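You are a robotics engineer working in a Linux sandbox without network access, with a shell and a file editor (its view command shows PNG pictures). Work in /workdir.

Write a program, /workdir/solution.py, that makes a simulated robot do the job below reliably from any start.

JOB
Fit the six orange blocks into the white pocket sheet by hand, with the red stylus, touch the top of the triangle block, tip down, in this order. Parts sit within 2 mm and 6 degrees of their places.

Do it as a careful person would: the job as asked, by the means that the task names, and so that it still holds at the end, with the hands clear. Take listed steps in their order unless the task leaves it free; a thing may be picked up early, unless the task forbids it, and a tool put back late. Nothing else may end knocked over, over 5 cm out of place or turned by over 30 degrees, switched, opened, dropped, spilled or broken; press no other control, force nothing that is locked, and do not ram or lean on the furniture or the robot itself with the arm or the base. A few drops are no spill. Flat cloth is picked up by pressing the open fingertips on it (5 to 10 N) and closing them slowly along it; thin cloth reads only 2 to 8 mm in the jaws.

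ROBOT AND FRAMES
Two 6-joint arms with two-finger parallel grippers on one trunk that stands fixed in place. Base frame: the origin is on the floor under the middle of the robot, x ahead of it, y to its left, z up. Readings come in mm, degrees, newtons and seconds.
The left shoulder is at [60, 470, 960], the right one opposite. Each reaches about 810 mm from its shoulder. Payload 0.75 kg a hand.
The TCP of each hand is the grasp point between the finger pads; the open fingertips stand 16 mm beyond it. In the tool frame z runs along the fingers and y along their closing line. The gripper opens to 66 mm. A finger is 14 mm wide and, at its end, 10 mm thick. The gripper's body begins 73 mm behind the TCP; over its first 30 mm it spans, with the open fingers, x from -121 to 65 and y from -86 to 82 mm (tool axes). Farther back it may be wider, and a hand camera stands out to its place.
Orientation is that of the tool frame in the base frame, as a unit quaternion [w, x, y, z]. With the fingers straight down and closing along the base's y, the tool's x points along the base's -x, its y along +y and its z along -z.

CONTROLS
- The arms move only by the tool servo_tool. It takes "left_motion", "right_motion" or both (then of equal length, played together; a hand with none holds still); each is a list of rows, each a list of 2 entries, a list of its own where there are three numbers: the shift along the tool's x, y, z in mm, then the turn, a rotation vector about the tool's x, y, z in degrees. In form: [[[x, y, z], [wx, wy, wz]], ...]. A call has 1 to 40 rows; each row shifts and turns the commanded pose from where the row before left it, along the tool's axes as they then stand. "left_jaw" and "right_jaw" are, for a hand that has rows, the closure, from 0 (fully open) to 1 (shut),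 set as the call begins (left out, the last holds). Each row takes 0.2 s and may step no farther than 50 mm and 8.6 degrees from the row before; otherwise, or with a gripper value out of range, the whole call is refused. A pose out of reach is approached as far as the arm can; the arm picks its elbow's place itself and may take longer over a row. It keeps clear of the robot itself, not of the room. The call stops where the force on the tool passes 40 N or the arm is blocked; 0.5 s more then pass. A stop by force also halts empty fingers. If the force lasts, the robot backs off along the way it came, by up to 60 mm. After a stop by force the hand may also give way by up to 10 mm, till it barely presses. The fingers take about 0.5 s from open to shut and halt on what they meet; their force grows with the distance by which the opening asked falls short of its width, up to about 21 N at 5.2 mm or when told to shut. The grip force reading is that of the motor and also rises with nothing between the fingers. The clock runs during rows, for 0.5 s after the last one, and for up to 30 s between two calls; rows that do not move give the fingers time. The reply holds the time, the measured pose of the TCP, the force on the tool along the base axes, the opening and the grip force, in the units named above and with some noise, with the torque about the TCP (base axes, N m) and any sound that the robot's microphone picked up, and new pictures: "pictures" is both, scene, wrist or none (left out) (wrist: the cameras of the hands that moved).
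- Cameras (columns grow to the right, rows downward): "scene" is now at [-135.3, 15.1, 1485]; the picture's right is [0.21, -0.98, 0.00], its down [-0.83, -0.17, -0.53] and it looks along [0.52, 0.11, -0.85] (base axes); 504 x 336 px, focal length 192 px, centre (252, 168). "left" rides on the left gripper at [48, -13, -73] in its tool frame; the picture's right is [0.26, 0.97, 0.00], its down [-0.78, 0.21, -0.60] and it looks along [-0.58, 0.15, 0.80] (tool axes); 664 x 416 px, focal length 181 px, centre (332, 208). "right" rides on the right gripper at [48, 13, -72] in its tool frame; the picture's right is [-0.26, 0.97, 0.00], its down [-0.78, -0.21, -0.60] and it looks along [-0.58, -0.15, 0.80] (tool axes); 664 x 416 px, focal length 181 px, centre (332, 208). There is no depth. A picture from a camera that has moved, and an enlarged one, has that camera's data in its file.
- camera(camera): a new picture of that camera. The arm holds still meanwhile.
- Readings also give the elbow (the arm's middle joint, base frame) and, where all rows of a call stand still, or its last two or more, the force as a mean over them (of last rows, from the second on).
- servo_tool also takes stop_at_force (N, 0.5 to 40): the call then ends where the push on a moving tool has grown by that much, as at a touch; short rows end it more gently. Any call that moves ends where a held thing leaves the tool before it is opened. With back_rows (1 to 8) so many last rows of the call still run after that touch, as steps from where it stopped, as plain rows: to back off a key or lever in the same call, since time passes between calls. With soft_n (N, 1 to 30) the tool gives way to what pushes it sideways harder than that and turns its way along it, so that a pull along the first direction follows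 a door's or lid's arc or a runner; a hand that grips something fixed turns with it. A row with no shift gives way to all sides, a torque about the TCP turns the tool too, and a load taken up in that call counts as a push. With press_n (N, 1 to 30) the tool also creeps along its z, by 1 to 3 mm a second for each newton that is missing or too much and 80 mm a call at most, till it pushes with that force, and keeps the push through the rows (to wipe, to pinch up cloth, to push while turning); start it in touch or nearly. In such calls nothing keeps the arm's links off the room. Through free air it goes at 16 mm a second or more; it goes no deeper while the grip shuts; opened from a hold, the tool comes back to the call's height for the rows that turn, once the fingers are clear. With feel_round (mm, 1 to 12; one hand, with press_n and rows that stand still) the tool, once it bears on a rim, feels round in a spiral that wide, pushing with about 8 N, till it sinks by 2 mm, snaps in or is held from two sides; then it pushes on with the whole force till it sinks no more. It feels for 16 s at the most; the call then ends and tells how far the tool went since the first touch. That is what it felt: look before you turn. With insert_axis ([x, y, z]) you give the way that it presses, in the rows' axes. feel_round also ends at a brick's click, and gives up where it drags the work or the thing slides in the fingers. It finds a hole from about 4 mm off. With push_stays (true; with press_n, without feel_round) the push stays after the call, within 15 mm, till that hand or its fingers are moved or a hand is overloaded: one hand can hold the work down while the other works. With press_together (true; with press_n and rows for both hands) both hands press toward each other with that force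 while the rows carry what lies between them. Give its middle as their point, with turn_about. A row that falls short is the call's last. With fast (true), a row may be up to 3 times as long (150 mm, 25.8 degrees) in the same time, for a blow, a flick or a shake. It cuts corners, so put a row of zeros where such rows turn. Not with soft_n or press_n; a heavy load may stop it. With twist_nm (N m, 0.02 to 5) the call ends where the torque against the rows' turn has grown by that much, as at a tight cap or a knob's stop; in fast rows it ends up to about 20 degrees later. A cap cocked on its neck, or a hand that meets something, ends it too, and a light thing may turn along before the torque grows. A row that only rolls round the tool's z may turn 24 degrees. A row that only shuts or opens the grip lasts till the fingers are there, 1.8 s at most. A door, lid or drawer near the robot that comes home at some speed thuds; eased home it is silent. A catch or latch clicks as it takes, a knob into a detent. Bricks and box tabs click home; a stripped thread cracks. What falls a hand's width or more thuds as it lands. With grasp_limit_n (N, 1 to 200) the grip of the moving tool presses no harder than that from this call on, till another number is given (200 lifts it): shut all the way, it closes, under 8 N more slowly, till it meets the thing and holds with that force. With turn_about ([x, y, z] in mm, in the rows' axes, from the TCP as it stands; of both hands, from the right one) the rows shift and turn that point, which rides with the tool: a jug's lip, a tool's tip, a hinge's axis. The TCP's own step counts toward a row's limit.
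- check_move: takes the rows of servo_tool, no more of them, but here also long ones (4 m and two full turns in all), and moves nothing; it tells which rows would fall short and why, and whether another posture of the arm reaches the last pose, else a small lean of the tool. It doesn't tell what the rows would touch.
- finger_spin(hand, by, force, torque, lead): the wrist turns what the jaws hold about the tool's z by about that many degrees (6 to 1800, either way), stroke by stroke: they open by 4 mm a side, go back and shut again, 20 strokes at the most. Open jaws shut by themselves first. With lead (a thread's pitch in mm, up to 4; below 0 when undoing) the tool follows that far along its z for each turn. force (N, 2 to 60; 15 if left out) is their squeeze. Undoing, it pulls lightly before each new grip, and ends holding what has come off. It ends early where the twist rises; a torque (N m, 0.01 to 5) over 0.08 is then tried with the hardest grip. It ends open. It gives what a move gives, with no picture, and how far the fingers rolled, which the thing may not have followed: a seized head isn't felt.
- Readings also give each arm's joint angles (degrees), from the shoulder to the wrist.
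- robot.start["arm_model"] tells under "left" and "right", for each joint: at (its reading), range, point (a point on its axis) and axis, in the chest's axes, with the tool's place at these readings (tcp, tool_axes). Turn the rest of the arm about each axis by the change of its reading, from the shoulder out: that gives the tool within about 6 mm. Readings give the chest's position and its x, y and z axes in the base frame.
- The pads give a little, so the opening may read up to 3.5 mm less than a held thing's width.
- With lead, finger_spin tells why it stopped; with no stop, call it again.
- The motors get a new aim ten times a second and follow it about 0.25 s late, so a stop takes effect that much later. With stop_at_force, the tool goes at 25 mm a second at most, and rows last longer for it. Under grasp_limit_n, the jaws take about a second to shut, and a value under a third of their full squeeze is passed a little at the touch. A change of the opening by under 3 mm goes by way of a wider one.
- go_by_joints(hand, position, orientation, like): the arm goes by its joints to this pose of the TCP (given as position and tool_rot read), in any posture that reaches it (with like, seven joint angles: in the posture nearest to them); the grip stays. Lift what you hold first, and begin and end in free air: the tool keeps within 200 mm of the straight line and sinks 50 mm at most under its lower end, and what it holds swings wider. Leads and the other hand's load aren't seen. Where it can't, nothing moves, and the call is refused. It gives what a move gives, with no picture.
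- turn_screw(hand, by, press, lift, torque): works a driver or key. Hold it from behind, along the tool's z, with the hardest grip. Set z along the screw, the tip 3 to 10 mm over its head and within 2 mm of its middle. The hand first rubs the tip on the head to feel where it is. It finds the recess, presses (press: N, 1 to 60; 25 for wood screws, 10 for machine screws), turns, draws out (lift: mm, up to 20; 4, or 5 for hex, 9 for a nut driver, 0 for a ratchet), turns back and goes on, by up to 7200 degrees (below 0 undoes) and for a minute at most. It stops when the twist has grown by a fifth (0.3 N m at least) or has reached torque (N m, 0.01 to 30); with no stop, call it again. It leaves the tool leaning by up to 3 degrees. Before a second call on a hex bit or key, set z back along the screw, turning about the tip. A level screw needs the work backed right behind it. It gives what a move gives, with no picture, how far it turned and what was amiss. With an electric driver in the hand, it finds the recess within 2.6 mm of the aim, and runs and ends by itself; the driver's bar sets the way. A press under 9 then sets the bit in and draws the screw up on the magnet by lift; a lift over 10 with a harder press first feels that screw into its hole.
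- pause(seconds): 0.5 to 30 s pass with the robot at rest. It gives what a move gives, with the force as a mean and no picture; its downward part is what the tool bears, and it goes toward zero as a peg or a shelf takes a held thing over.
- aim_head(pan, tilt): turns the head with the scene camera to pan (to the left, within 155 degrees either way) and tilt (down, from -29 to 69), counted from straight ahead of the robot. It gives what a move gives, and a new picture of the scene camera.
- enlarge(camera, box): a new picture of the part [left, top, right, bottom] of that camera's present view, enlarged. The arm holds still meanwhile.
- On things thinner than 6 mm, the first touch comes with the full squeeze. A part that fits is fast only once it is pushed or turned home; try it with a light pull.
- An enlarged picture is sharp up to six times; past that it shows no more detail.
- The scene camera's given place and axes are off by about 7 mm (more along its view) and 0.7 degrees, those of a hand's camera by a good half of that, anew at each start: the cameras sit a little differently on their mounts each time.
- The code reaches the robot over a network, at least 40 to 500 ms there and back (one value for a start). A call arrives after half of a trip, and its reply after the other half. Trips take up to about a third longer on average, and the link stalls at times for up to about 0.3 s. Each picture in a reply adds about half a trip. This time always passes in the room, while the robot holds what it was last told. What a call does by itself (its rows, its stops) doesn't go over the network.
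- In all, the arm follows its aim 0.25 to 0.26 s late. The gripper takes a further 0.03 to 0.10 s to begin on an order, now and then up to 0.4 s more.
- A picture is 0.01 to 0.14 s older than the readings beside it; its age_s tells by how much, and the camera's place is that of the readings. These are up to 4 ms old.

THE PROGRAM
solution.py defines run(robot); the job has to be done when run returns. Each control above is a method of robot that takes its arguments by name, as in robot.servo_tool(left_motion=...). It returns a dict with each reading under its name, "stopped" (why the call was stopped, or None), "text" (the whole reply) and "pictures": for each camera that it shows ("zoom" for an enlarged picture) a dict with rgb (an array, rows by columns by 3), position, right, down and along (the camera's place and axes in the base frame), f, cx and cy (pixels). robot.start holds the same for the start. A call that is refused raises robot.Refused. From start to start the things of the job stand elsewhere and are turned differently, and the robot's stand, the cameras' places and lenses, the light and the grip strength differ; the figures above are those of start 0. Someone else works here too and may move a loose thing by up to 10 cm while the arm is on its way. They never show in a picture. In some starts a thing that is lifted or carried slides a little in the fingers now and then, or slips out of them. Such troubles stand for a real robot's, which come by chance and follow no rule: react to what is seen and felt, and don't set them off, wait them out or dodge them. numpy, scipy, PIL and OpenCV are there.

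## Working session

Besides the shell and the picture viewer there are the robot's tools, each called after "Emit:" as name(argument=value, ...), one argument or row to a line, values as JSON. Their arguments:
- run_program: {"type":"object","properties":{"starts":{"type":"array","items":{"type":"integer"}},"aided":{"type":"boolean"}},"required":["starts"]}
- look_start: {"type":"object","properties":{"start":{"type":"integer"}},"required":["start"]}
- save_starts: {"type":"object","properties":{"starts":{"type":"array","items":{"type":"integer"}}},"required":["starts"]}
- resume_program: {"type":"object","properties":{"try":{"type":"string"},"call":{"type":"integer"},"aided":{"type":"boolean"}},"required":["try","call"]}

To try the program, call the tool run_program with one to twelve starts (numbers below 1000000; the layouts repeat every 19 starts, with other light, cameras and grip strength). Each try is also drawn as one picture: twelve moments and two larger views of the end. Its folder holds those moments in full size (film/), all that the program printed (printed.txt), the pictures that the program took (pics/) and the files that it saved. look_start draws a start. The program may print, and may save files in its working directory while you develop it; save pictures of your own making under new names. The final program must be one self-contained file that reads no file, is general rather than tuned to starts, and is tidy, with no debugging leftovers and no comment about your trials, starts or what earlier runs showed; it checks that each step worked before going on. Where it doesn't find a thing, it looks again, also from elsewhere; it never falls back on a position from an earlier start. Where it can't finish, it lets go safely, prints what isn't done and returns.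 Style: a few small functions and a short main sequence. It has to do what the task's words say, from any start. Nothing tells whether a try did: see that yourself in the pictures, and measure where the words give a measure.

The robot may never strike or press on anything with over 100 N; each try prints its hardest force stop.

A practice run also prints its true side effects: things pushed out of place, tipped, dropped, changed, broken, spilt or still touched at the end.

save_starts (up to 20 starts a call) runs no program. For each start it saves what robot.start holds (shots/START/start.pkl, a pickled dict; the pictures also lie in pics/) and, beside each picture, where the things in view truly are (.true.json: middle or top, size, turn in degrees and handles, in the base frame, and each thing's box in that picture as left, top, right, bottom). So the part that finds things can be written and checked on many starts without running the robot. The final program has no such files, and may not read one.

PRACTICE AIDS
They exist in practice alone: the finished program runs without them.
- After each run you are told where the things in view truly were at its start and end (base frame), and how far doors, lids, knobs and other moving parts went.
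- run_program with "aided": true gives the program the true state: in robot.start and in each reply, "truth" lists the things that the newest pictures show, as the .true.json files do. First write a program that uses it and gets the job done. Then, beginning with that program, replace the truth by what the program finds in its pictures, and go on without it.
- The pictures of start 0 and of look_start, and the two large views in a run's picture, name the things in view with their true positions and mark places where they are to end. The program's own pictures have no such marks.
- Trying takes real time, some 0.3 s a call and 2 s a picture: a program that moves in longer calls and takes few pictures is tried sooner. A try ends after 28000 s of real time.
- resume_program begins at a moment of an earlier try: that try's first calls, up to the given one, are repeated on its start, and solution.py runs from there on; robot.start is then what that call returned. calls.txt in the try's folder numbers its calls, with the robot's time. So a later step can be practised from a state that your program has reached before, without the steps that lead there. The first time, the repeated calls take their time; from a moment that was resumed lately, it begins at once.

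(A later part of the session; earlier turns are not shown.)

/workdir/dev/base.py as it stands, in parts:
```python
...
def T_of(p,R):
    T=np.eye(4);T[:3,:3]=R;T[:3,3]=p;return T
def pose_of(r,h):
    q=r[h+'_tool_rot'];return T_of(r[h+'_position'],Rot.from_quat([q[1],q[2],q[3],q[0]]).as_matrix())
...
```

```bash
cd /workdir; cat > tmp/an1.py <<'EOF'
import sys; sys.path.insert(0,'/workdir/dev')
from base import *
import cv2
np.set_printoptions(precision=2,suppress=True,linewidth=200)
L=pickle.load(open('runs/004_start0/log.pkl','rb'))
ims=[]
for e in L['log']:
    r=e['r']
    if e['tag'] in('sheet','part'): ims.append(r['pictures']['zoom']['rgb'])
    if 'left_position' in r and e['tag'] not in ('sheet','part'):
        T=pose_of(r,'left');C=e['cmd']['left']
        print(e['tag'],C[:3,3],T[:3,3],np.degrees(Rot.from_matrix(T[:3,:3]@C[:3,:3].T).as_rotvec()),np.array(r['left_joint angles'])[[0,1,3,4,5,6]],r['left_wrist_force'])
cv2.imwrite('tmp/a.png',np.vstack([np.hstack(ims[i*2:i*2+2]) for i in range(3)])[:,:,::-1])
EOF
python3 tmp/an1.py | awk 'NR<=4 || (NR<=27) || (NR>51 && NR<=75) || NR>75' | cut -c1-150
```

```text
top [430. 200. 880.] [428.9 199.1 882.6] [-0.09 -0.04  0.14] [30.8 40.6 66.  12.7 95.1 29.6] [-4.8, 2.9, 0.2]
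top [450. 195. 880.] [451.9 195.3 880.7] [-0.21  0.1   0.77] [ 38.5  47.6  53.3  -8.6 102.4 -20.9] [-1.1, 1.6, -0.1]
home [440. 195. 860.] [438.9 193.2 854.4] [ 0.23  0.69 -0.46] [36.  30.5 86.   0.3 64.2 35.5] [3.1, -2.5, -0.1]
step0 [442. 195. 860.] [438.9 193.3 854.5] [ 0.23  0.69 -0.46] [36.  30.5 86.1  0.3 64.2 35.5] [0.6, -1.2, -1.2]
step0 [444. 195. 860.] [440.3 193.5 855.9] [ 0.23  0.69 -0.34] [35.9 30.4 85.8  0.3 64.4 35.5] [-1.6, 0.5, -0.6]
step0 [446. 195. 860.] [443.4 193.  859.6] [ 0.    0.46 -0.11] [35.7 30.4 85.1  0.3 64.8 35.5] [-2.9, 2.1, -0.3]
step0 [448. 195. 860.] [445.8 192.6 862.2] [-0.23  0.11  0.  ] [35.6 30.5 84.5  0.3 65.1 35.5] [-4.4, 0.5, 0.2]
step0 [450. 195. 860.] [447.7 192.3 861.9] [-0.23  0.11  0.  ] [35.5 30.7 84.1  0.3 65.2 35.3] [-4.5, 2.0, -0.4]
step0 [452. 195. 860.] [449.6 193.3 861.3] [-0.23  0.11  0.  ] [35.3 30.9 83.8  0.3 65.3 35.1] [-3.5, 2.0, 0.3]
step0 [450. 195. 860.] [450.  193.1 861. ] [-0.23  0.11  0.  ] [35.3 31.  83.7  0.3 65.3 35.1] [-0.2, 0.9, 0.1]
step0 [448. 195. 860.] [449.3 193.9 859.8] [-0.23  0.23  0.11] [35.3 31.  84.   0.3 65.1 35.1] [2.5, -1.4, 0.3]
step0 [446. 195. 860.] [447.9 194.6 857.7] [-0.11  0.34  0.11] [35.3 31.  84.4  0.3 64.9 35.1] [2.1, -1.7, 0.2]
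step0 [444. 195. 860.] [445.9 196.  855.4] [0.11 0.57 0.11] [35.3 31.  84.9  0.3 64.7 35.1] [3.1, -3.4, -1.1]
step0 [442. 195. 860.] [444.5 196.8 853.6] [0.34 0.8  0.  ] [35.3 31.  85.4  0.3 64.5 35.1] [3.0, -1.9, -0.9]
step0 [440. 195. 860.] [441.8 196.5 853.9] [0.23 0.69 0.  ] [35.5 30.6 85.9  0.3 64.2 35.3] [4.4, -2.7, -1.1]
step0 [438. 195. 860.] [439.5 196.3 854.8] [0.23 0.69 0.  ] [35.7 30.2 86.4  0.3 64.1 35.4] [4.1, -2.4, -1.0]
step0 [436. 195. 860.] [437.4 196.  854.2] [0.23 0.69 0.  ] [35.9 30.  87.   0.3 63.8 35.6] [4.2, -2.5, -1.4]
step0 [434. 195. 860.] [436.  196.9 853.6] [0.23 0.69 0.  ] [35.9 29.8 87.5  0.3 63.5 35.7] [3.1, -3.2, -0.6]
step0 [432. 195. 860.] [434.  196.5 854.1] [0.23 0.69 0.  ] [36.  29.5 87.9  0.3 63.3 35.8] [4.1, -2.0, -0.8]
step0 [430. 195. 860.] [431.5 196.7 854.4] [0.23 0.69 0.  ] [36.2 29.1 88.5  0.3 63.1 36. ] [3.3, -2.4, -1.9]
step0 [428. 195. 860.] [430.2 196.9 854.9] [0.23 0.69 0.  ] [36.3 28.8 88.9  0.3 63.1 36.1] [2.7, -2.1, -1.0]
step0 [430. 195. 860.] [429.5 197.1 854.8] [0.23 0.69 0.  ] [36.4 28.8 89.   0.3 63.  36.2] [0.6, 0.3, -1.1]
step0 [432. 195. 860.] [430.  196.3 856.1] [0.23 0.69 0.  ] [36.4 28.8 88.7  0.3 63.2 36.2] [-1.7, 1.4, -0.5]
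step0 [434. 195. 860.] [431.5 195.5 857.3] [0.   0.46 0.  ] [36.4 28.8 88.5  0.3 63.2 36.2] [-2.0, 0.6, -0.5]
step0 [436. 195. 860.] [432.7 194.4 859.6] [-0.11  0.23  0.  ] [36.4 28.8 88.   0.3 63.4 36.2] [-2.6, 0.2, -0.5]
step0 [438. 195. 860.] [435.1 192.9 862. ] [-0.34  0.11  0.  ] [36.3 28.9 87.3  0.3 63.8 36.2] [-3.4, 2.2, 0.4]
step0 [440. 195. 860.] [437.5 193.5 861.6] [-0.23  0.11  0.  ] [36.1 29.2 86.8  0.3 64.  36. ] [-3.4, 1.5, 0.4]
step2 [440. 195. 862.] [438.5 193.6 855.8] [0.23 0.69 0.  ] [36.  30.3 86.1  0.3 64.3 35.8] [1.5, -0.9, -0.9]
step2 [440. 195. 864.] [438.  193.9 856.8] [0.23 0.8  0.  ] [36.  30.2 86.1  0.3 64.6 35.8] [1.7, -2.0, -2.4]
step2 [440. 195. 866.] [437.8 193.9 858.4] [0.23 0.69 0.  ] [36.  29.9 86.2  0.4 64.6 35.8] [2.1, -2.1, -1.2]
step2 [440. 195. 868.] [437.5 194.2 860.7] [0.23 0.8  0.  ] [36.  29.7 86.2  0.4 65.  35.8] [2.6, -1.1, -1.8]
step2 [440. 195. 870.] [436.5 195.2 861. ] [0.46 1.15 0.  ] [36.  29.7 86.1  0.4 65.4 35.8] [0.7, -1.5, -2.4]
step2 [440. 195. 872.] [436.1 195.6 862.4] [0.46 1.26 0.  ] [36.  29.6 86.   0.4 65.8 35.8] [0.3, 0.0, -1.6]
step2 [440. 195. 870.] [436.6 195.3 862.8] [0.46 1.15 0.  ] [36.  29.5 86.   0.4 65.7 35.8] [0.3, -0.2, -0.8]
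step2 [440. 195. 868.] [437.6 194.6 863. ] [0.34 0.92 0.  ] [36.  29.5 86.   0.4 65.4 35.8] [0.8, -0.6, -0.3]
step2 [440. 195. 866.] [438.6 193.7 863. ] [0.   0.46 0.  ] [36.  29.5 86.   0.4 65.  35.8] [0.9, -1.1, -0.2]
step2 [440. 195. 864.] [439.  193.4 863. ] [-0.11  0.34  0.  ] [36.  29.5 86.   0.4 64.8 35.8] [0.5, -1.0, 0.5]
step2 [440. 195. 862.] [439.7 193.1 862.9] [-0.23  0.23  0.  ] [36.  29.5 86.   0.4 64.6 35.8] [0.5, -0.2, 0.6]
step2 [440. 195. 860.] [440.7 192.6 863. ] [-0.34  0.    0.  ] [36.  29.5 86.   0.4 64.3 35.8] [0.9, -0.1, 1.0]
step2 [440. 195. 858.] [441.1 192.2 862.1] [-0.46 -0.23  0.11] [36.  29.5 86.2  0.4 63.9 35.8] [1.0, -1.0, 1.5]
step2 [440. 195. 856.] [441.1 192.3 860.7] [-0.57 -0.46  0.11] [36.  29.5 86.4  0.4 63.4 35.8] [0.5, -1.0, 0.4]
step2 [440. 195. 854.] [441.2 191.9 859.5] [-0.57 -0.46  0.11] [36.  29.7 86.4  0.4 63.3 35.8] [-0.3, -0.8, 1.2]
step2 [440. 195. 852.] [440.7 192.6 857.1] [-0.57 -0.34  0.11] [35.9 29.7 86.8  0.4 62.9 35.8] [0.6, -0.1, 1.6]
step2 [440. 195. 850.] [440.5 192.8 855.2] [-0.46 -0.34  0.11] [35.9 29.9 86.8  0.4 62.7 35.8] [-0.3, -0.4, 1.0]
step2 [440. 195. 848.] [440.8 192.5 853.6] [-0.57 -0.34  0.11] [35.9 30.  87.   0.4 62.3 35.8] [-0.3, -0.7, 1.8]
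step2 [440. 195. 850.] [440.5 192.7 853.2] [-0.46 -0.34  0.11] [35.9 30.1 87.   0.4 62.4 35.8] [-1.8, -0.4, 0.3]
step2 [440. 195. 852.] [439.5 193.7 853.3] [-0.23  0.    0.11] [35.9 30.1 87.   0.4 62.7 35.8] [-0.4, 0.7, 0.5]
step2 [440. 195. 854.] [438.8 194.1 853.1] [-0.23  0.23  0.11] [35.9 30.1 87.   0.4 63.  35.8] [-0.9, -0.1, -0.2]
step2 [440. 195. 856.] [438.4 194.6 853.1] [-0.11  0.34  0.11] [35.9 30.1 87.   0.4 63.2 35.8] [-0.5, 0.4, -1.6]
step2 [440. 195. 858.] [437.4 195.4 853.3] [0.11 0.69 0.11] [35.9 30.1 87.   0.4 63.6 35.8] [-1.5, 0.7, -1.1]
step2 [440. 195. 860.] [437.4 195.4 854.4] [0.23 0.8  0.11] [35.9 30.1 86.8  0.4 64.  35.8] [-0.9, 0.6, -0.4]
yaw [440. 195. 860.] [437.6 195.4 854.6] [ 0.22  0.8  -0.31] [35.9 30.1 86.7  0.3 64.  36.4] [-1.7, 1.4, -1.3]
yaw [440. 195. 860.] [437.8 195.5 854.8] [ 0.33  0.69 -0.4 ] [35.9 30.1 86.7  0.3 64.  37.3] [0.5, -0.6, -2.0]
yaw [440. 195. 860.] [438.  195.4 855. ] [ 0.21  0.58 -0.02] [35.9 30.1 86.7  0.2 63.9 38.8] [-0.3, -0.6, -1.2]
yaw [440. 195. 860.] [438.3 195.3 855.2] [ 0.21  0.47 -0.33] [35.9 30.1 86.7  0.2 63.9 39.5] [0.4, 0.5, -0.6]
yaw [440. 195. 860.] [437.9 195.2 855.6] [ 0.2   0.7  -0.53] [35.9 30.  86.6  0.3 64.1 40.2] [-0.6, 0.8, -0.9]
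yaw [440. 195. 860.] [438.5 195.3 855.6] [0.21 0.47 0.7 ] [35.9 30.  86.6  0.2 64.  40.5] [0.4, -0.2, -0.4]
yaw [440. 195. 860.] [438.  195.  856.3] [0.21 0.69 0.09] [35.9 30.  86.5  0.4 64.2 38.8] [-1.2, 0.3, -0.6]
yaw [440. 195. 860.] [439.7 194.2 856.5] [-0.01  0.34  0.41] [35.9 30.  86.5  0.3 63.8 38.1] [-0.1, -0.6, -0.4]
yaw [440. 195. 860.] [439.7 194.2 856.6] [-0.    0.34  0.49] [35.9 30.  86.5  0.2 63.8 37.3] [0.1, 0.2, -0.6]
yaw [440. 195. 860.] [439.6 194.5 856.7] [0.11 0.46 0.69] [35.9 30.  86.5  0.2 63.9 36.5] [0.8, -1.2, -0.8]
yaw [440. 195. 860.] [439.3 194.  856.8] [-0.11  0.57  0.31] [35.9 30.  86.5  0.4 63.9 35. ] [2.6, -1.5, -0.6]
yaw [440. 195. 860.] [439.4 195.1 856.8] [0.24 0.45 0.62] [35.9 30.  86.5  0.  64.  34.4] [2.1, -1.0, -0.8]
yaw [440. 195. 860.] [438.8 194.4 856.7] [-0.1   0.46  0.36] [35.9 30.  86.5  0.4 64.  33. ] [0.1, -0.7, -0.4]
yaw [440. 195. 860.] [439.1 194.8 856.8] [0.02 0.46 0.33] [35.9 30.  86.5  0.3 64.  32. ] [-0.3, -1.7, 0.0]
```

View /workdir/tmp/a.png

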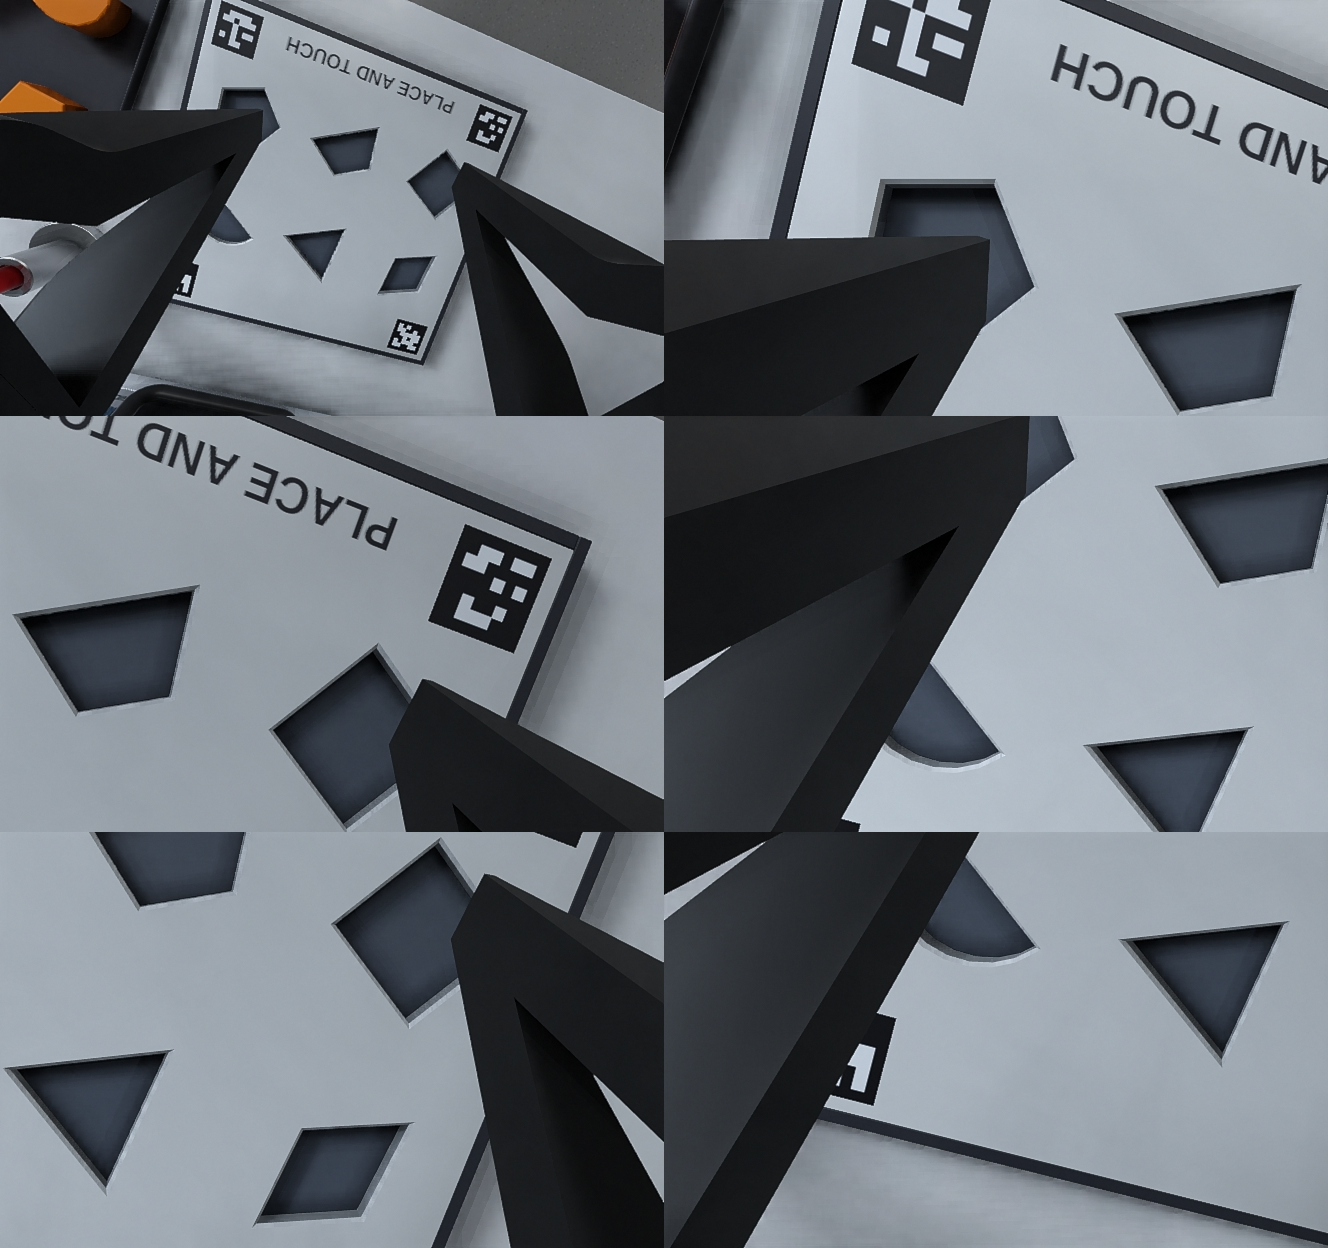

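```bash
cd /workdir; cat > dev/kin.py <<'EOF'
import numpy as np
from scipy.spatial.transform import Rotation as Rot
UPPER,FORE,HAND,BEND=np.hypot(300,60),300.,199.7,np.arctan2(60,300)
SH={'left':np.array([60,470,960.]),'right':np.array([60,-470,960.])}
def Rz(a): c,s=np.cos(a),np.sin(a);return np.array([[c,-s,0],[s,c,0],[0,0,1]])
def Ry(a): c,s=np.cos(a),np.sin(a);return np.array([[c,0,s],[0,1,0],[-s,0,c]])
def fk(h,q):
    A=Rz(q[0]);el=SH[h]+A@Ry(q[1]+BEND)[:,2]*UPPER
    F=A@Ry(q[1]+q[2]);R=F@Rz(q[3])@Ry(q[4])@Rz(q[5])
    T=np.eye(4);T[:3,:3]=R;T[:3,3]=el+F[:,2]*FORE+R[:,2]*HAND;return T
def ik(h,T):
    w=T[:3,3]-HAND*T[:3,2]-SH[h];d=np.linalg.norm(w)
    if d>=UPPER+FORE:return None
    q0=np.arctan2(w[1],w[0])
    el=np.arccos((d*d-UPPER**2-FORE**2)/(2*UPPER*FORE))
    up=np.arctan2(np.hypot(w[0],w[1]),w[2])-np.arctan2(FORE*np.sin(el),UPPER+FORE*np.cos(el))
    q1,q2=up-BEND,el+BEND
    W=(Rz(q0)@Ry(q1+q2)).T@T[:3,:3]
    return np.array([q0,q1,q2,np.arctan2(W[1,2],W[0,2]),np.arccos(W[2,2]),np.arctan2(W[2,1],-W[2,0])])
EOF
cat > tmp/an2.py <<'EOF'
import sys; sys.path.insert(0,'/workdir/dev')
from base import *
from kin import *
np.set_printoptions(precision=2,suppress=True,linewidth=200)
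L=pickle.load(open('runs/004_start0/log.pkl','rb'))
s=L['start']
for h in('left','right'):print(h,np.degrees(ik(h,pose_of(s,h))),s[h+'_joint angles'])
qp=None
for i,e in enumerate(L['log']):
    r=e['r']
    if 'left_position' in r and e['tag'] not in ('sheet','part'):
        T=pose_of(r,'left');C=e['cmd']['left']
        q=np.degrees(ik('left',T));qc=np.degrees(ik('left',C))
        if i<16:print(q,r['left_joint angles'])
        if qp is not None and (i<42 or i>64 and i<90 and i%2): print(e['tag'],'dq',q-qp,'err',qc-q)
        qp=q
EOF
python3 tmp/an2.py
```

```text
left [-42.77  16.25  81.39  -0.12  83.5  -42.41] [42.7, 16.3, 0.0, 81.3, 0.2, 83.6, 42.4]
right [60.8  18.27 64.63 -0.06 98.38 60.45] [60.8, 18.4, 0.0, 64.5, 0.0, 98.4, 60.4]
[-30.83  40.43  66.18 -12.66  94.98 -29.63] [30.8, 40.6, 0.0, 66.0, 12.7, 95.1, 29.6]
[-38.52  47.53  53.31   8.59 102.52  20.88] [38.5, 47.6, 0.0, 53.3, -8.6, 102.4, -20.9]
top dq [ -7.69   7.1  -12.87  21.25   7.54  50.51] err [-0.33 -0.36  0.86  0.38 -0.49  0.33]
home dq [  2.46 -17.16  32.94  -8.84 -38.44 -56.37] err [ 0.16 -0.93  0.43  0.24 -0.19 -0.4 ]
step0 dq [ 0.01 -0.02  0.01  0.    0.01  0.01] err [ 0.3  -0.63 -0.07  0.24  0.01 -0.27]
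step0 dq [ 0.12  0.06 -0.4   0.    0.34  0.  ] err [ 0.32 -0.4  -0.17  0.24 -0.12 -0.13]
step0 dq [ 0.19 -0.02 -0.75 -0.06  0.45 -0.01] err [ 0.27 -0.1   0.08  0.3  -0.36  0.03]
step0 dq [ 0.12 -0.09 -0.4   0.02  0.07  0.  ] err [ 0.28  0.28 -0.02  0.28 -0.22  0.16]
step0 dq [ 0.1   0.33 -0.51  0.    0.18  0.1 ] err [ 0.32  0.24 -0.02  0.28 -0.18  0.2 ]
step0 dq [ 0.23  0.22 -0.26 -0.    0.04  0.23] err [ 0.23  0.31 -0.26  0.28 -0.    0.11]
step0 dq [ 0.01  0.1  -0.12  0.    0.02  0.01] err [ 0.08 -0.09  0.37  0.28 -0.24 -0.04]
step0 dq [ 0.06 -0.03  0.3  -0.07 -0.18 -0.02] err [-0.12 -0.35  0.57  0.35 -0.28 -0.15]
step0 dq [-0.04  0.    0.44  0.03 -0.28 -0.05] err [-0.22 -0.64  0.63  0.32 -0.21 -0.24]
step0 dq [-0.02 -0.04  0.56  0.06 -0.2  -0.05] err [-0.33 -0.89  0.58  0.26 -0.22 -0.33]
step0 dq [-0.04  0.07  0.26  0.06 -0.01  0.05] err [-0.43 -1.24  0.81  0.2  -0.42 -0.52]
step0 dq [-0.21 -0.48  0.77 -0.03 -0.46 -0.19] err [-0.37 -1.05  0.53  0.24 -0.18 -0.47]
step0 dq [-0.18 -0.38  0.48 -0.   -0.1  -0.18] err [-0.33 -0.95  0.54  0.24 -0.29 -0.44]
step0 dq [-0.18 -0.21  0.5  -0.   -0.29 -0.18] err [-0.29 -1.01  0.53  0.24 -0.2  -0.4 ]
step0 dq [-0.01 -0.23  0.54 -0.   -0.3  -0.01] err [-0.43 -1.06  0.47  0.24 -0.1  -0.54]
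step0 dq [-0.18 -0.28  0.38 -0.   -0.1  -0.18] err [-0.39 -1.05  0.56  0.25 -0.2  -0.5 ]
step0 dq [-0.16 -0.39  0.62 -0.   -0.23 -0.16] err [-0.38 -0.94  0.42  0.25 -0.17 -0.49]
step0 dq [-0.08 -0.24  0.32 -0.   -0.07 -0.07] err [-0.45 -0.97  0.58  0.25 -0.3  -0.57]
step0 dq [-0.03 -0.11  0.21 -0.   -0.1  -0.03] err [-0.27 -0.59 -0.1   0.25  0.   -0.39]
step0 dq [-0.04  0.03 -0.34  0.    0.3  -0.04] err [-0.08 -0.35 -0.24  0.25 -0.1  -0.19]
step0 dq [ 0.05 -0.01 -0.24 -0.05 -0.07  0.08] err [ 0.02 -0.06 -0.47  0.3   0.17 -0.12]
step0 dq [-0.04 -0.07 -0.36  0.05  0.19 -0.06] err [ 0.2   0.29 -0.59  0.26  0.18  0.09]
step0 dq [ 0.08  0.14 -0.76 -0.13  0.39  0.13] err [ 0.27  0.43 -0.32  0.38 -0.    0.1 ]
step0 dq [ 0.19  0.35 -0.52  0.1   0.24  0.15] err [ 0.22  0.36 -0.29  0.28 -0.03  0.1 ]
step1 dq [ 0.18 -0.03  0.   -0.    0.02  0.18] err [ 0.24  0.18  0.06  0.28 -0.21  0.12]
step2 dq [ 0.07 -0.1   0.11  0.03  0.15  0.06] err [ 0.15 -0.88  0.22  0.24 -0.03  0.05]
step2 dq [-0.04 -0.22  0.05  0.07  0.08 -0.08] err [ 0.17 -0.86 -0.11  0.24  0.29  0.07]
step2 dq [ 0.03 -0.02 -0.03 -0.02  0.46  0.04] err [ 0.1  -0.96 -0.24  0.33  0.01 -0.04]
step2 dq [-0.02  0.01 -0.11  0.07  0.   -0.05] err [ 0.09 -0.81 -0.12  0.33 -0.26 -0.05]
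step2 dq [-0.01 -0.12  0.2  -0.01 -0.65 -0.01] err [ 0.11 -0.41  0.08  0.3  -0.04 -0.01]
step2 dq [ 0.03  0.04 -0.05 -0.03 -0.15  0.04] err [ 0.07 -0.11  0.38  0.35 -0.32 -0.08]
step2 dq [-0.03  0.02  0.16  0.05 -0.43 -0.16] err [ 0.1   0.18  0.55  0.26 -0.28  0.1 ]
step2 dq [-0.03  0.16 -0.02  0.   -0.14 -0.03] err [ 0.14  0.42  0.44  0.22 -0.15  0.16]
step2 dq [-0.03  0.16  0.13  0.1  -0.22 -0.08] err [ 0.11  0.5   0.24  0.19 -0.19  0.14]
step2 dq [-0.04  0.01  0.06  0.11 -0.01 -0.09] err [0.12 0.31 0.14 0.19 0.1  0.15]
step2 dq [ 0.05 -0.01  0.06 -0.15  0.14  0.12] err [ 0.04 -0.03 -0.13  0.36  0.12 -0.01]
step2 dq [ 0.01  0.01 -0.06 -0.02  0.46  0.02] err [ 0.01 -0.38 -0.34  0.35  0.1  -0.03]
yaw dq [ 0.02  0.01 -0.06 -0.    0.05 -0.56] err [ 0.01 -0.56 -0.17  0.32 -0.05 -0.45]
```

```bash
cd /workdir; cat > tmp/an3.py <<'EOF'
import sys; sys.path.insert(0,'/workdir/dev')
from base import *
import cv2
np.set_printoptions(precision=2,suppress=True,linewidth=200)
L=pickle.load(open('runs/004_start0/log.pkl','rb'))
P=[e['r']['pictures']['zoom'] for e in L['log'] if e['tag'] in('sheet','part')]
def rect(p,s=4,z=762):
    X,Y=np.meshgrid(np.arange(-130,130,1/s),np.arange(-130,130,1/s))
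    W=np.stack([455-Y,195-X,np.full_like(X,z)],-1)-p['position']
    d=W@p['along'];u=p['cx']+p['f']*(W@p['right'])/d;v=p['cy']+p['f']*(W@p['down'])/d
    return cv2.remap(p['rgb'],(u-.5).astype('f4'),(v-.5).astype('f4'),cv2.INTER_LINEAR)
a=cv2.imread('runs/003_start0/pics/005_zoom.png')
import json
j=json.load(open('runs/003_start0/pics/005_zoom.json'));j={k:np.array(v) for k,v in j.items()};j['rgb']=a[:,:,::-1].copy()
k=json.load(open('runs/003_start0/pics/001_zoom.json'));k={a:np.array(v) for a,v in k.items()};k['rgb']=cv2.imread('runs/003_start0/pics/001_zoom.png')[:,:,::-1].copy()
cv2.imwrite('tmp/a.png',np.vstack([np.hstack([rect(P[0],2.5),rect(P[7],2.5)]),np.hstack([rect(j,2.5),rect(k,2.5)])])[:,:,::-1])
EOF
python3 tmp/an3.py
```

```text
(no output)
```

View /workdir/tmp/a.png

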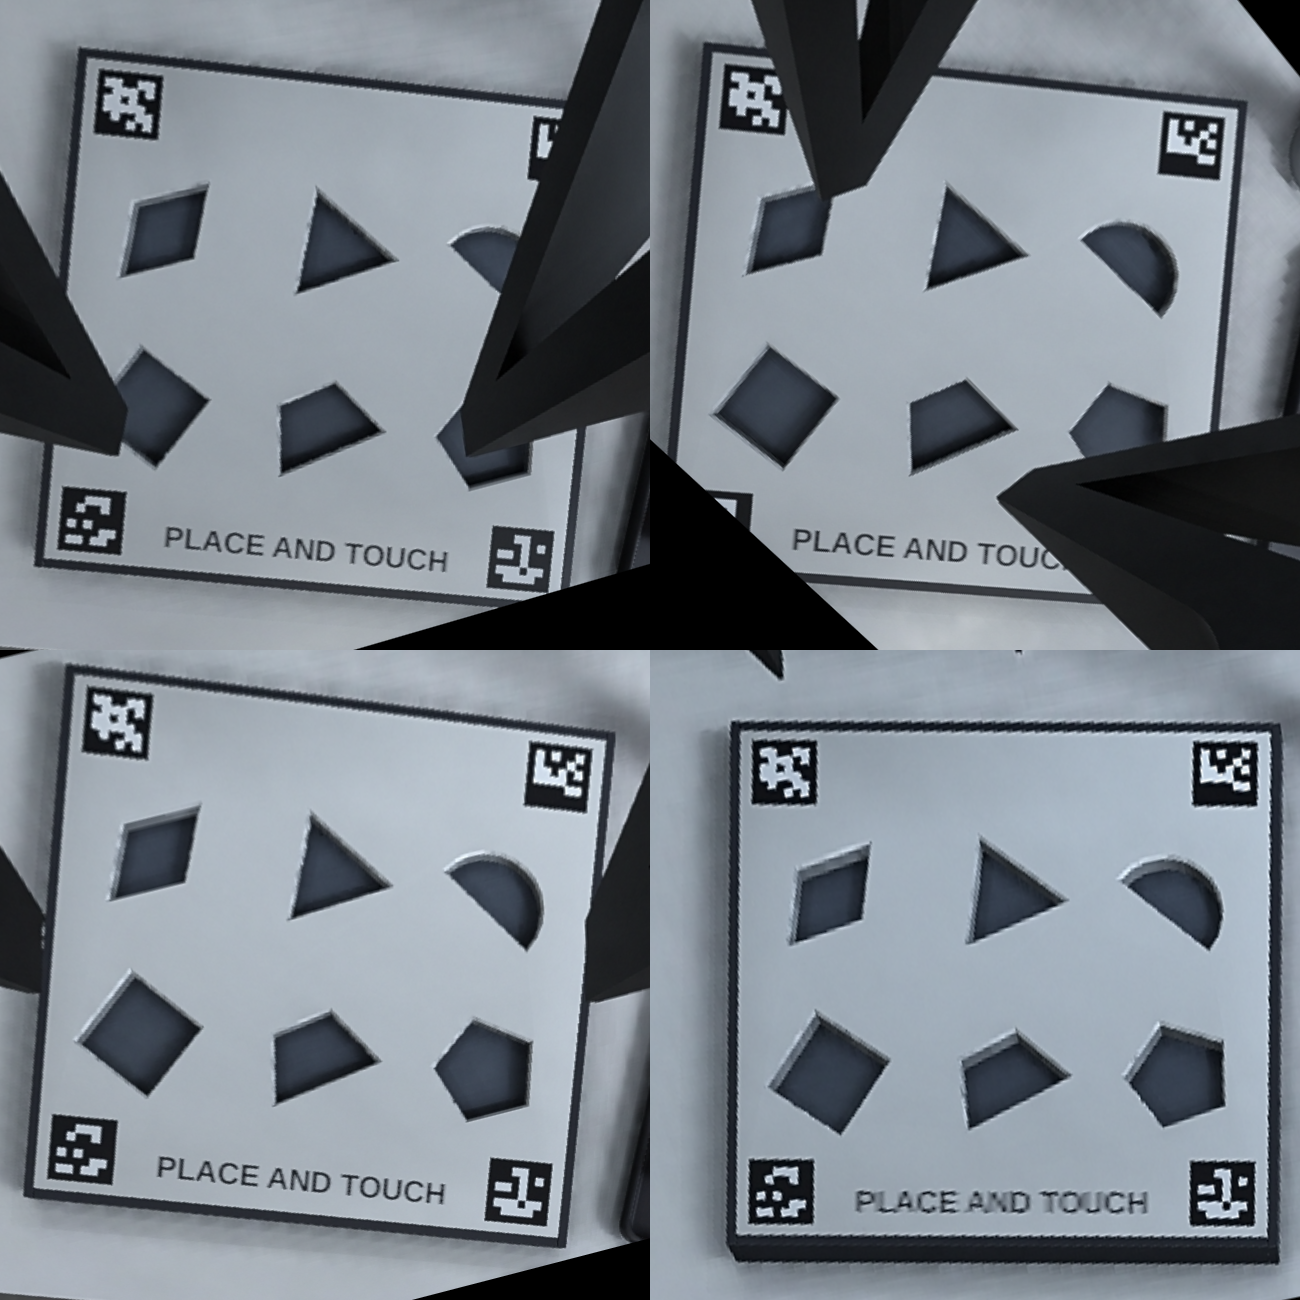

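```bash
cd /workdir
cat > dev/vis0.py <<'EOF'
import numpy as np, cv2
from scipy.spatial.transform import Rotation as Rot
from scipy.ndimage import map_coordinates, gaussian_filter1d
def ngon(n,r): a=np.pi/2+np.arange(n)*2*np.pi/n; return r*np.c_[np.cos(a),np.sin(a)]
def centred(p):
    p=np.array(p,float);q=np.roll(p,-1,0);c=p[:,0]*q[:,1]-q[:,0]*p[:,1]
    return p-((p+q)*c[:,None]).sum(0)/(3*c.sum())
def shapes(tr=23.5,pr=21.,top=24.,seg=12,sq=34.,da=50.,db=31.,R=22.,tb=44.,th=25.):
    a=np.linspace(0,np.pi,seg+1)
    return dict(square=centred(np.array([[-1,-1],[1,-1],[1,1],[-1,1]])*sq/2),triangle=ngon(3,tr),pentagon=ngon(5,pr),
      diamond=centred([[da/2,0],[0,db/2],[-da/2,0],[0,-db/2]]),trapezoid=centred([[-tb/2,0],[tb/2,0],[top/2,th],[-top/2,th]]),
      semicircle=centred(R*np.c_[np.cos(a),np.sin(a)]))
def normals(p):
    d=np.roll(p,-1,0)-p;return np.c_[d[:,1],-d[:,0]]/np.linalg.norm(d,axis=1)[:,None]
def grow(p,d):
    n=normals(p);m=np.roll(n,1,0);return p+d*(n+m)/(1+(n*m).sum(1))[:,None]
def place(p,x,y,a):
    c,s=np.cos(np.radians(a)),np.sin(np.radians(a));return p@np.array([[c,s],[-s,c]])+[x,y]
def lift(p,z): return np.c_[p,np.full(len(p),z)]
def rect(w,h): return np.array([[-w,-h],[w,-h],[w,h],[-w,h]])/2.
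def camT(p):
    T=np.eye(4);R=np.c_[p['right'],p['down'],p['along']];T[:3,:3]=Rot.from_matrix(R).as_matrix();T[:3,3]=p['position'];return T
def proj(p,M,P):
    C=P@M[:3,:3].T+M[:3,3];return C[:,:2]/C[:,2:]*p['f']+[p['cx'],p['cy']]
def dT(x):
    T=np.eye(4);T[:3,:3]=Rot.from_rotvec(x[3:6]).as_matrix();T[:3,3]=x[:3];return T
def search(img,uv,n,reach,sig=1.0):
    s=np.arange(-reach-2,reach+2.01,.5)
    pts=uv[:,None]+s[None,:,None]*n[:,None]-.5
    v=map_coordinates(img,[pts[...,1],pts[...,0]],order=1,mode='nearest')
    g=gaussian_filter1d(v,sig*2,axis=1,order=1,mode='nearest')*2
    k=g[:,4:-4].argmax(1)+4;i=np.arange(len(k))
    a,b,c=g[i,k-1],g[i,k],g[i,k+1]
    ok=(b>a)&(b>c)&(uv[:,0]>reach+3)&(uv[:,1]>reach+3)&(uv[:,0]<img.shape[1]-reach-3)&(uv[:,1]<img.shape[0]-reach-3)
    return s[k]+.25*(a-c)/np.minimum(a-2*b+c,-1e-9),np.where(ok,b,0)
EOF
cat > tmp/cal1.py <<'EOF'
import sys; sys.path.insert(0,'/workdir/dev')
from base import *
from vis0 import *
from scipy.optimize import least_squares
import json
np.set_printoptions(precision=2,suppress=True,linewidth=200)
L=pickle.load(open('runs/004_start0/log.pkl','rb'))
P=[e['r']['pictures']['zoom'] for e in L['log'] if e['tag'] in('sheet','part')]
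def load(n):
    k={a:np.array(v) for a,v in json.load(open(n+'.json')).items()};k['rgb']=cv2.imread(n+'.png')[:,:,::-1].copy();return k
P+=[load('runs/003_start0/pics/005_zoom'),load('runs/003_start0/pics/001_zoom')]
S=T_of([455,195,762],Rot.from_euler('z',-90,degrees=True).as_matrix())
# marker centres as seen in the rectified pictures
seen={0:[(128,105),None,(91,521),(520,560)],7:[(754-650,99),(1192-650,145),None,None],14:[(117,722-650),(557,777-650),(82,1150-650),(518,1192-650)],15:[(784-650,772-650),(1225-650,772-650),(781-650,1191-650),(1225-650,1191-650)]}
extra={0:[((163,231),(-70,35)),((338,246),(0,35))],7:[((775-650,406),(-70,-35)),((967-650,243),(0,35)),((1124-650,435),(70,-35))]}
M={}
for i,pts in seen.items():
    pr=[(a,b) for a,b in zip(pts,[(-88.5,84),(88.5,84),(-88.5,-84),(88.5,-84)]) if a]+extra.get(i,[])
    M0=np.linalg.inv(camT(P[i]))@S
    uv=proj(P[i],M0,np.array([[a[0]/2.5-130,130-a[1]/2.5,0] for a,b in pr]));X=lift(np.array([b for a,b in pr]),0)
    x=least_squares(lambda x:(proj(P[i],M0@dT(x),X)-uv).ravel(),np.zeros(6),x_scale=[1,1,1,.01,.01,.01]).x
    M[i]=M0@dT(x)
def segs(polys,step=2.):
    A=[];B=[];I=[]
    for j,(p,sg) in enumerate(polys):
        for a,b in zip(p,np.roll(p,-1,0)):
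            n=max(1,int(12));t=(np.arange(n)+1.5)/(n+2)
            q=a+t[:,None]*(b-a);A.append(q);B.append(q+sg*(b-a)*.01);I+= [j]*n
    return np.vstack(A),np.vstack(B),np.array(I)
def model(g):
    mx,my,ms,w,h=g
    return [(lift(rect(ms,ms)+[a*mx,b*my],0),1) for a in(-1,1) for b in(-1,1)]+[(lift(rect(w,h),0),-1)]
g=np.array([88.5,84,26,212,202])
grp={i:(0 if i<7 else 7 if i<14 else i) for i in range(16)}
keys=[0,7,14,15]
for reach in (6,4,2.5,2,2):
    obs=[]
    A,B,I=segs(model(g))
    for i,p in enumerate(P):
        Mi=M[grp[i]]
        uv=proj(p,Mi,A);t=proj(p,Mi,B)-uv;t/=np.linalg.norm(t,axis=1)[:,None];n=np.c_[-t[:,1],t[:,0]]
        o,s=search(p['rgb'].mean(2),uv,n,reach*(2 if p['f']>600 and i<14 else 1))
        ok=s>15
        obs.append((ok,uv+o[:,None]*n,n))
    def res(x):
        A,B,I=segs(model(np.r_[x[:3],212,202]));r=[]
        for i,p in enumerate(P):
            k=keys.index(grp[i]);ok,t,n=obs[i]
            r.append((((proj(p,M[grp[i]]@dT(x[3+6*k:9+6*k]),A)-t)*n).sum(1))[ok])
        return np.concatenate(r)
    o=least_squares(res,np.r_[g[:3],np.zeros(24)],loss='cauchy',f_scale=.5,x_scale='jac');x=o.x
    g[:3]=x[:3]
    for k,i in enumerate(keys):M[i]=M[i]@dT(x[3+6*k:9+6*k])
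    print(g,np.median(abs(o.fun)),len(o.fun))
for i in keys:
    C=S@np.linalg.inv(M[i]);C0=camT(P[i]);print(i,C[:3,3]-C0[:3,3],np.degrees(Rot.from_matrix(C[:3,:3]@C0[:3,:3].T).as_rotvec()))
pickle.dump((P,{i:M[grp[i]] for i in range(16)}),open('tmp/cal1.pkl','wb'))
EOF
python3 tmp/cal1.py
```

```text
[ 88.14  84.06  25.8  212.   202.  ] 0.13272961598117688 1124
[ 88.14  84.06  25.8  212.   202.  ] 0.13391768696059847 1147
[ 88.14  84.06  25.81 212.   202.  ] 0.13374146983321886 1157
[ 88.14  84.06  25.8  212.   202.  ] 0.13457581070525787 1162
[ 88.14  84.06  25.8  212.   202.  ] 0.13460543983952653 1162
0 [7.26 1.66 4.59] [-1.19  0.87  5.4 ]
7 [ 2.36 -1.19  0.46] [-2.05  0.05  4.98]
14 [5.15 0.22 6.14] [-2.47  1.49  5.26]
15 [ 2.2   5.47 -4.24] [ 0.18 -0.23  0.36]
```

```bash
cd /workdir; cat > tmp/cal2.py <<'EOF'
import sys; sys.path.insert(0,'/workdir/dev')
from base import *
from vis0 import *
P,M=pickle.load(open('tmp/cal1.pkl','rb'))
PK=dict(diamond=(-70,35,52),triangle=(0,35,23),semicircle=(70,35,-37),square=(-70,-35,-35),trapezoid=(0,-35,28),pentagon=(70,-35,92))
SHP=shapes()
s=7;h=32
def rectp(i,c):
    X,Y=np.meshgrid(np.arange(-h,h,1/s)+.5/s,np.arange(-h,h,1/s)+.5/s)
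    W=np.stack([c[0]+X,c[1]-Y,0*X],-1).reshape(-1,3)
    uv=(proj(P[i],M[i],W)-.5).reshape(*X.shape,2).astype('f4')
    return cv2.remap(P[i]['rgb'],uv[...,0],uv[...,1],cv2.INTER_CUBIC),np.mean((uv[...,0]>0)&(uv[...,1]>0)&(uv[...,0]<663)&(uv[...,1]<415))
rows=[]
for grp in (range(1,7),range(8,14)):
  ims=[]
  for n,c in PK.items():
    cand=[(rectp(i,c)[1],i) for i in grp];i=max(cand)[1]
    im=rectp(i,c)[0].copy();im=np.clip(im*1.3,0,255).astype('u1')
    q=place(SHP[n],0,0,c[2]);q=np.c_[(q[:,0]+h)*s,(h-q[:,1])*s]-.5
    cv2.polylines(im,[np.int32(q*16)],True,(255,128,0),1,cv2.LINE_AA,4);ims.append(im)
    print(n,i,np.linalg.inv(M[i])[:3,3].round(0))
  rows+=ims
cv2.imwrite('tmp/a.png',np.vstack([np.hstack(rows[i*3:i*3+3]) for i in range(4)])[:,:,::-1])
EOF
python3 tmp/cal2.py
```

```text
diamond 6 [  6. -33. 211.]
triangle 5 [  6. -33. 211.]
semicircle 3 [  6. -33. 211.]
square 4 [  6. -33. 211.]
trapezoid 2 [  6. -33. 211.]
pentagon 1 [  6. -33. 211.]
diamond 11 [ -5. -19. 205.]
triangle 13 [ -5. -19. 205.]
semicircle 12 [ -5. -19. 205.]
square 9 [ -5. -19. 205.]
trapezoid 11 [ -5. -19. 205.]
pentagon 8 [ -5. -19. 205.]
```

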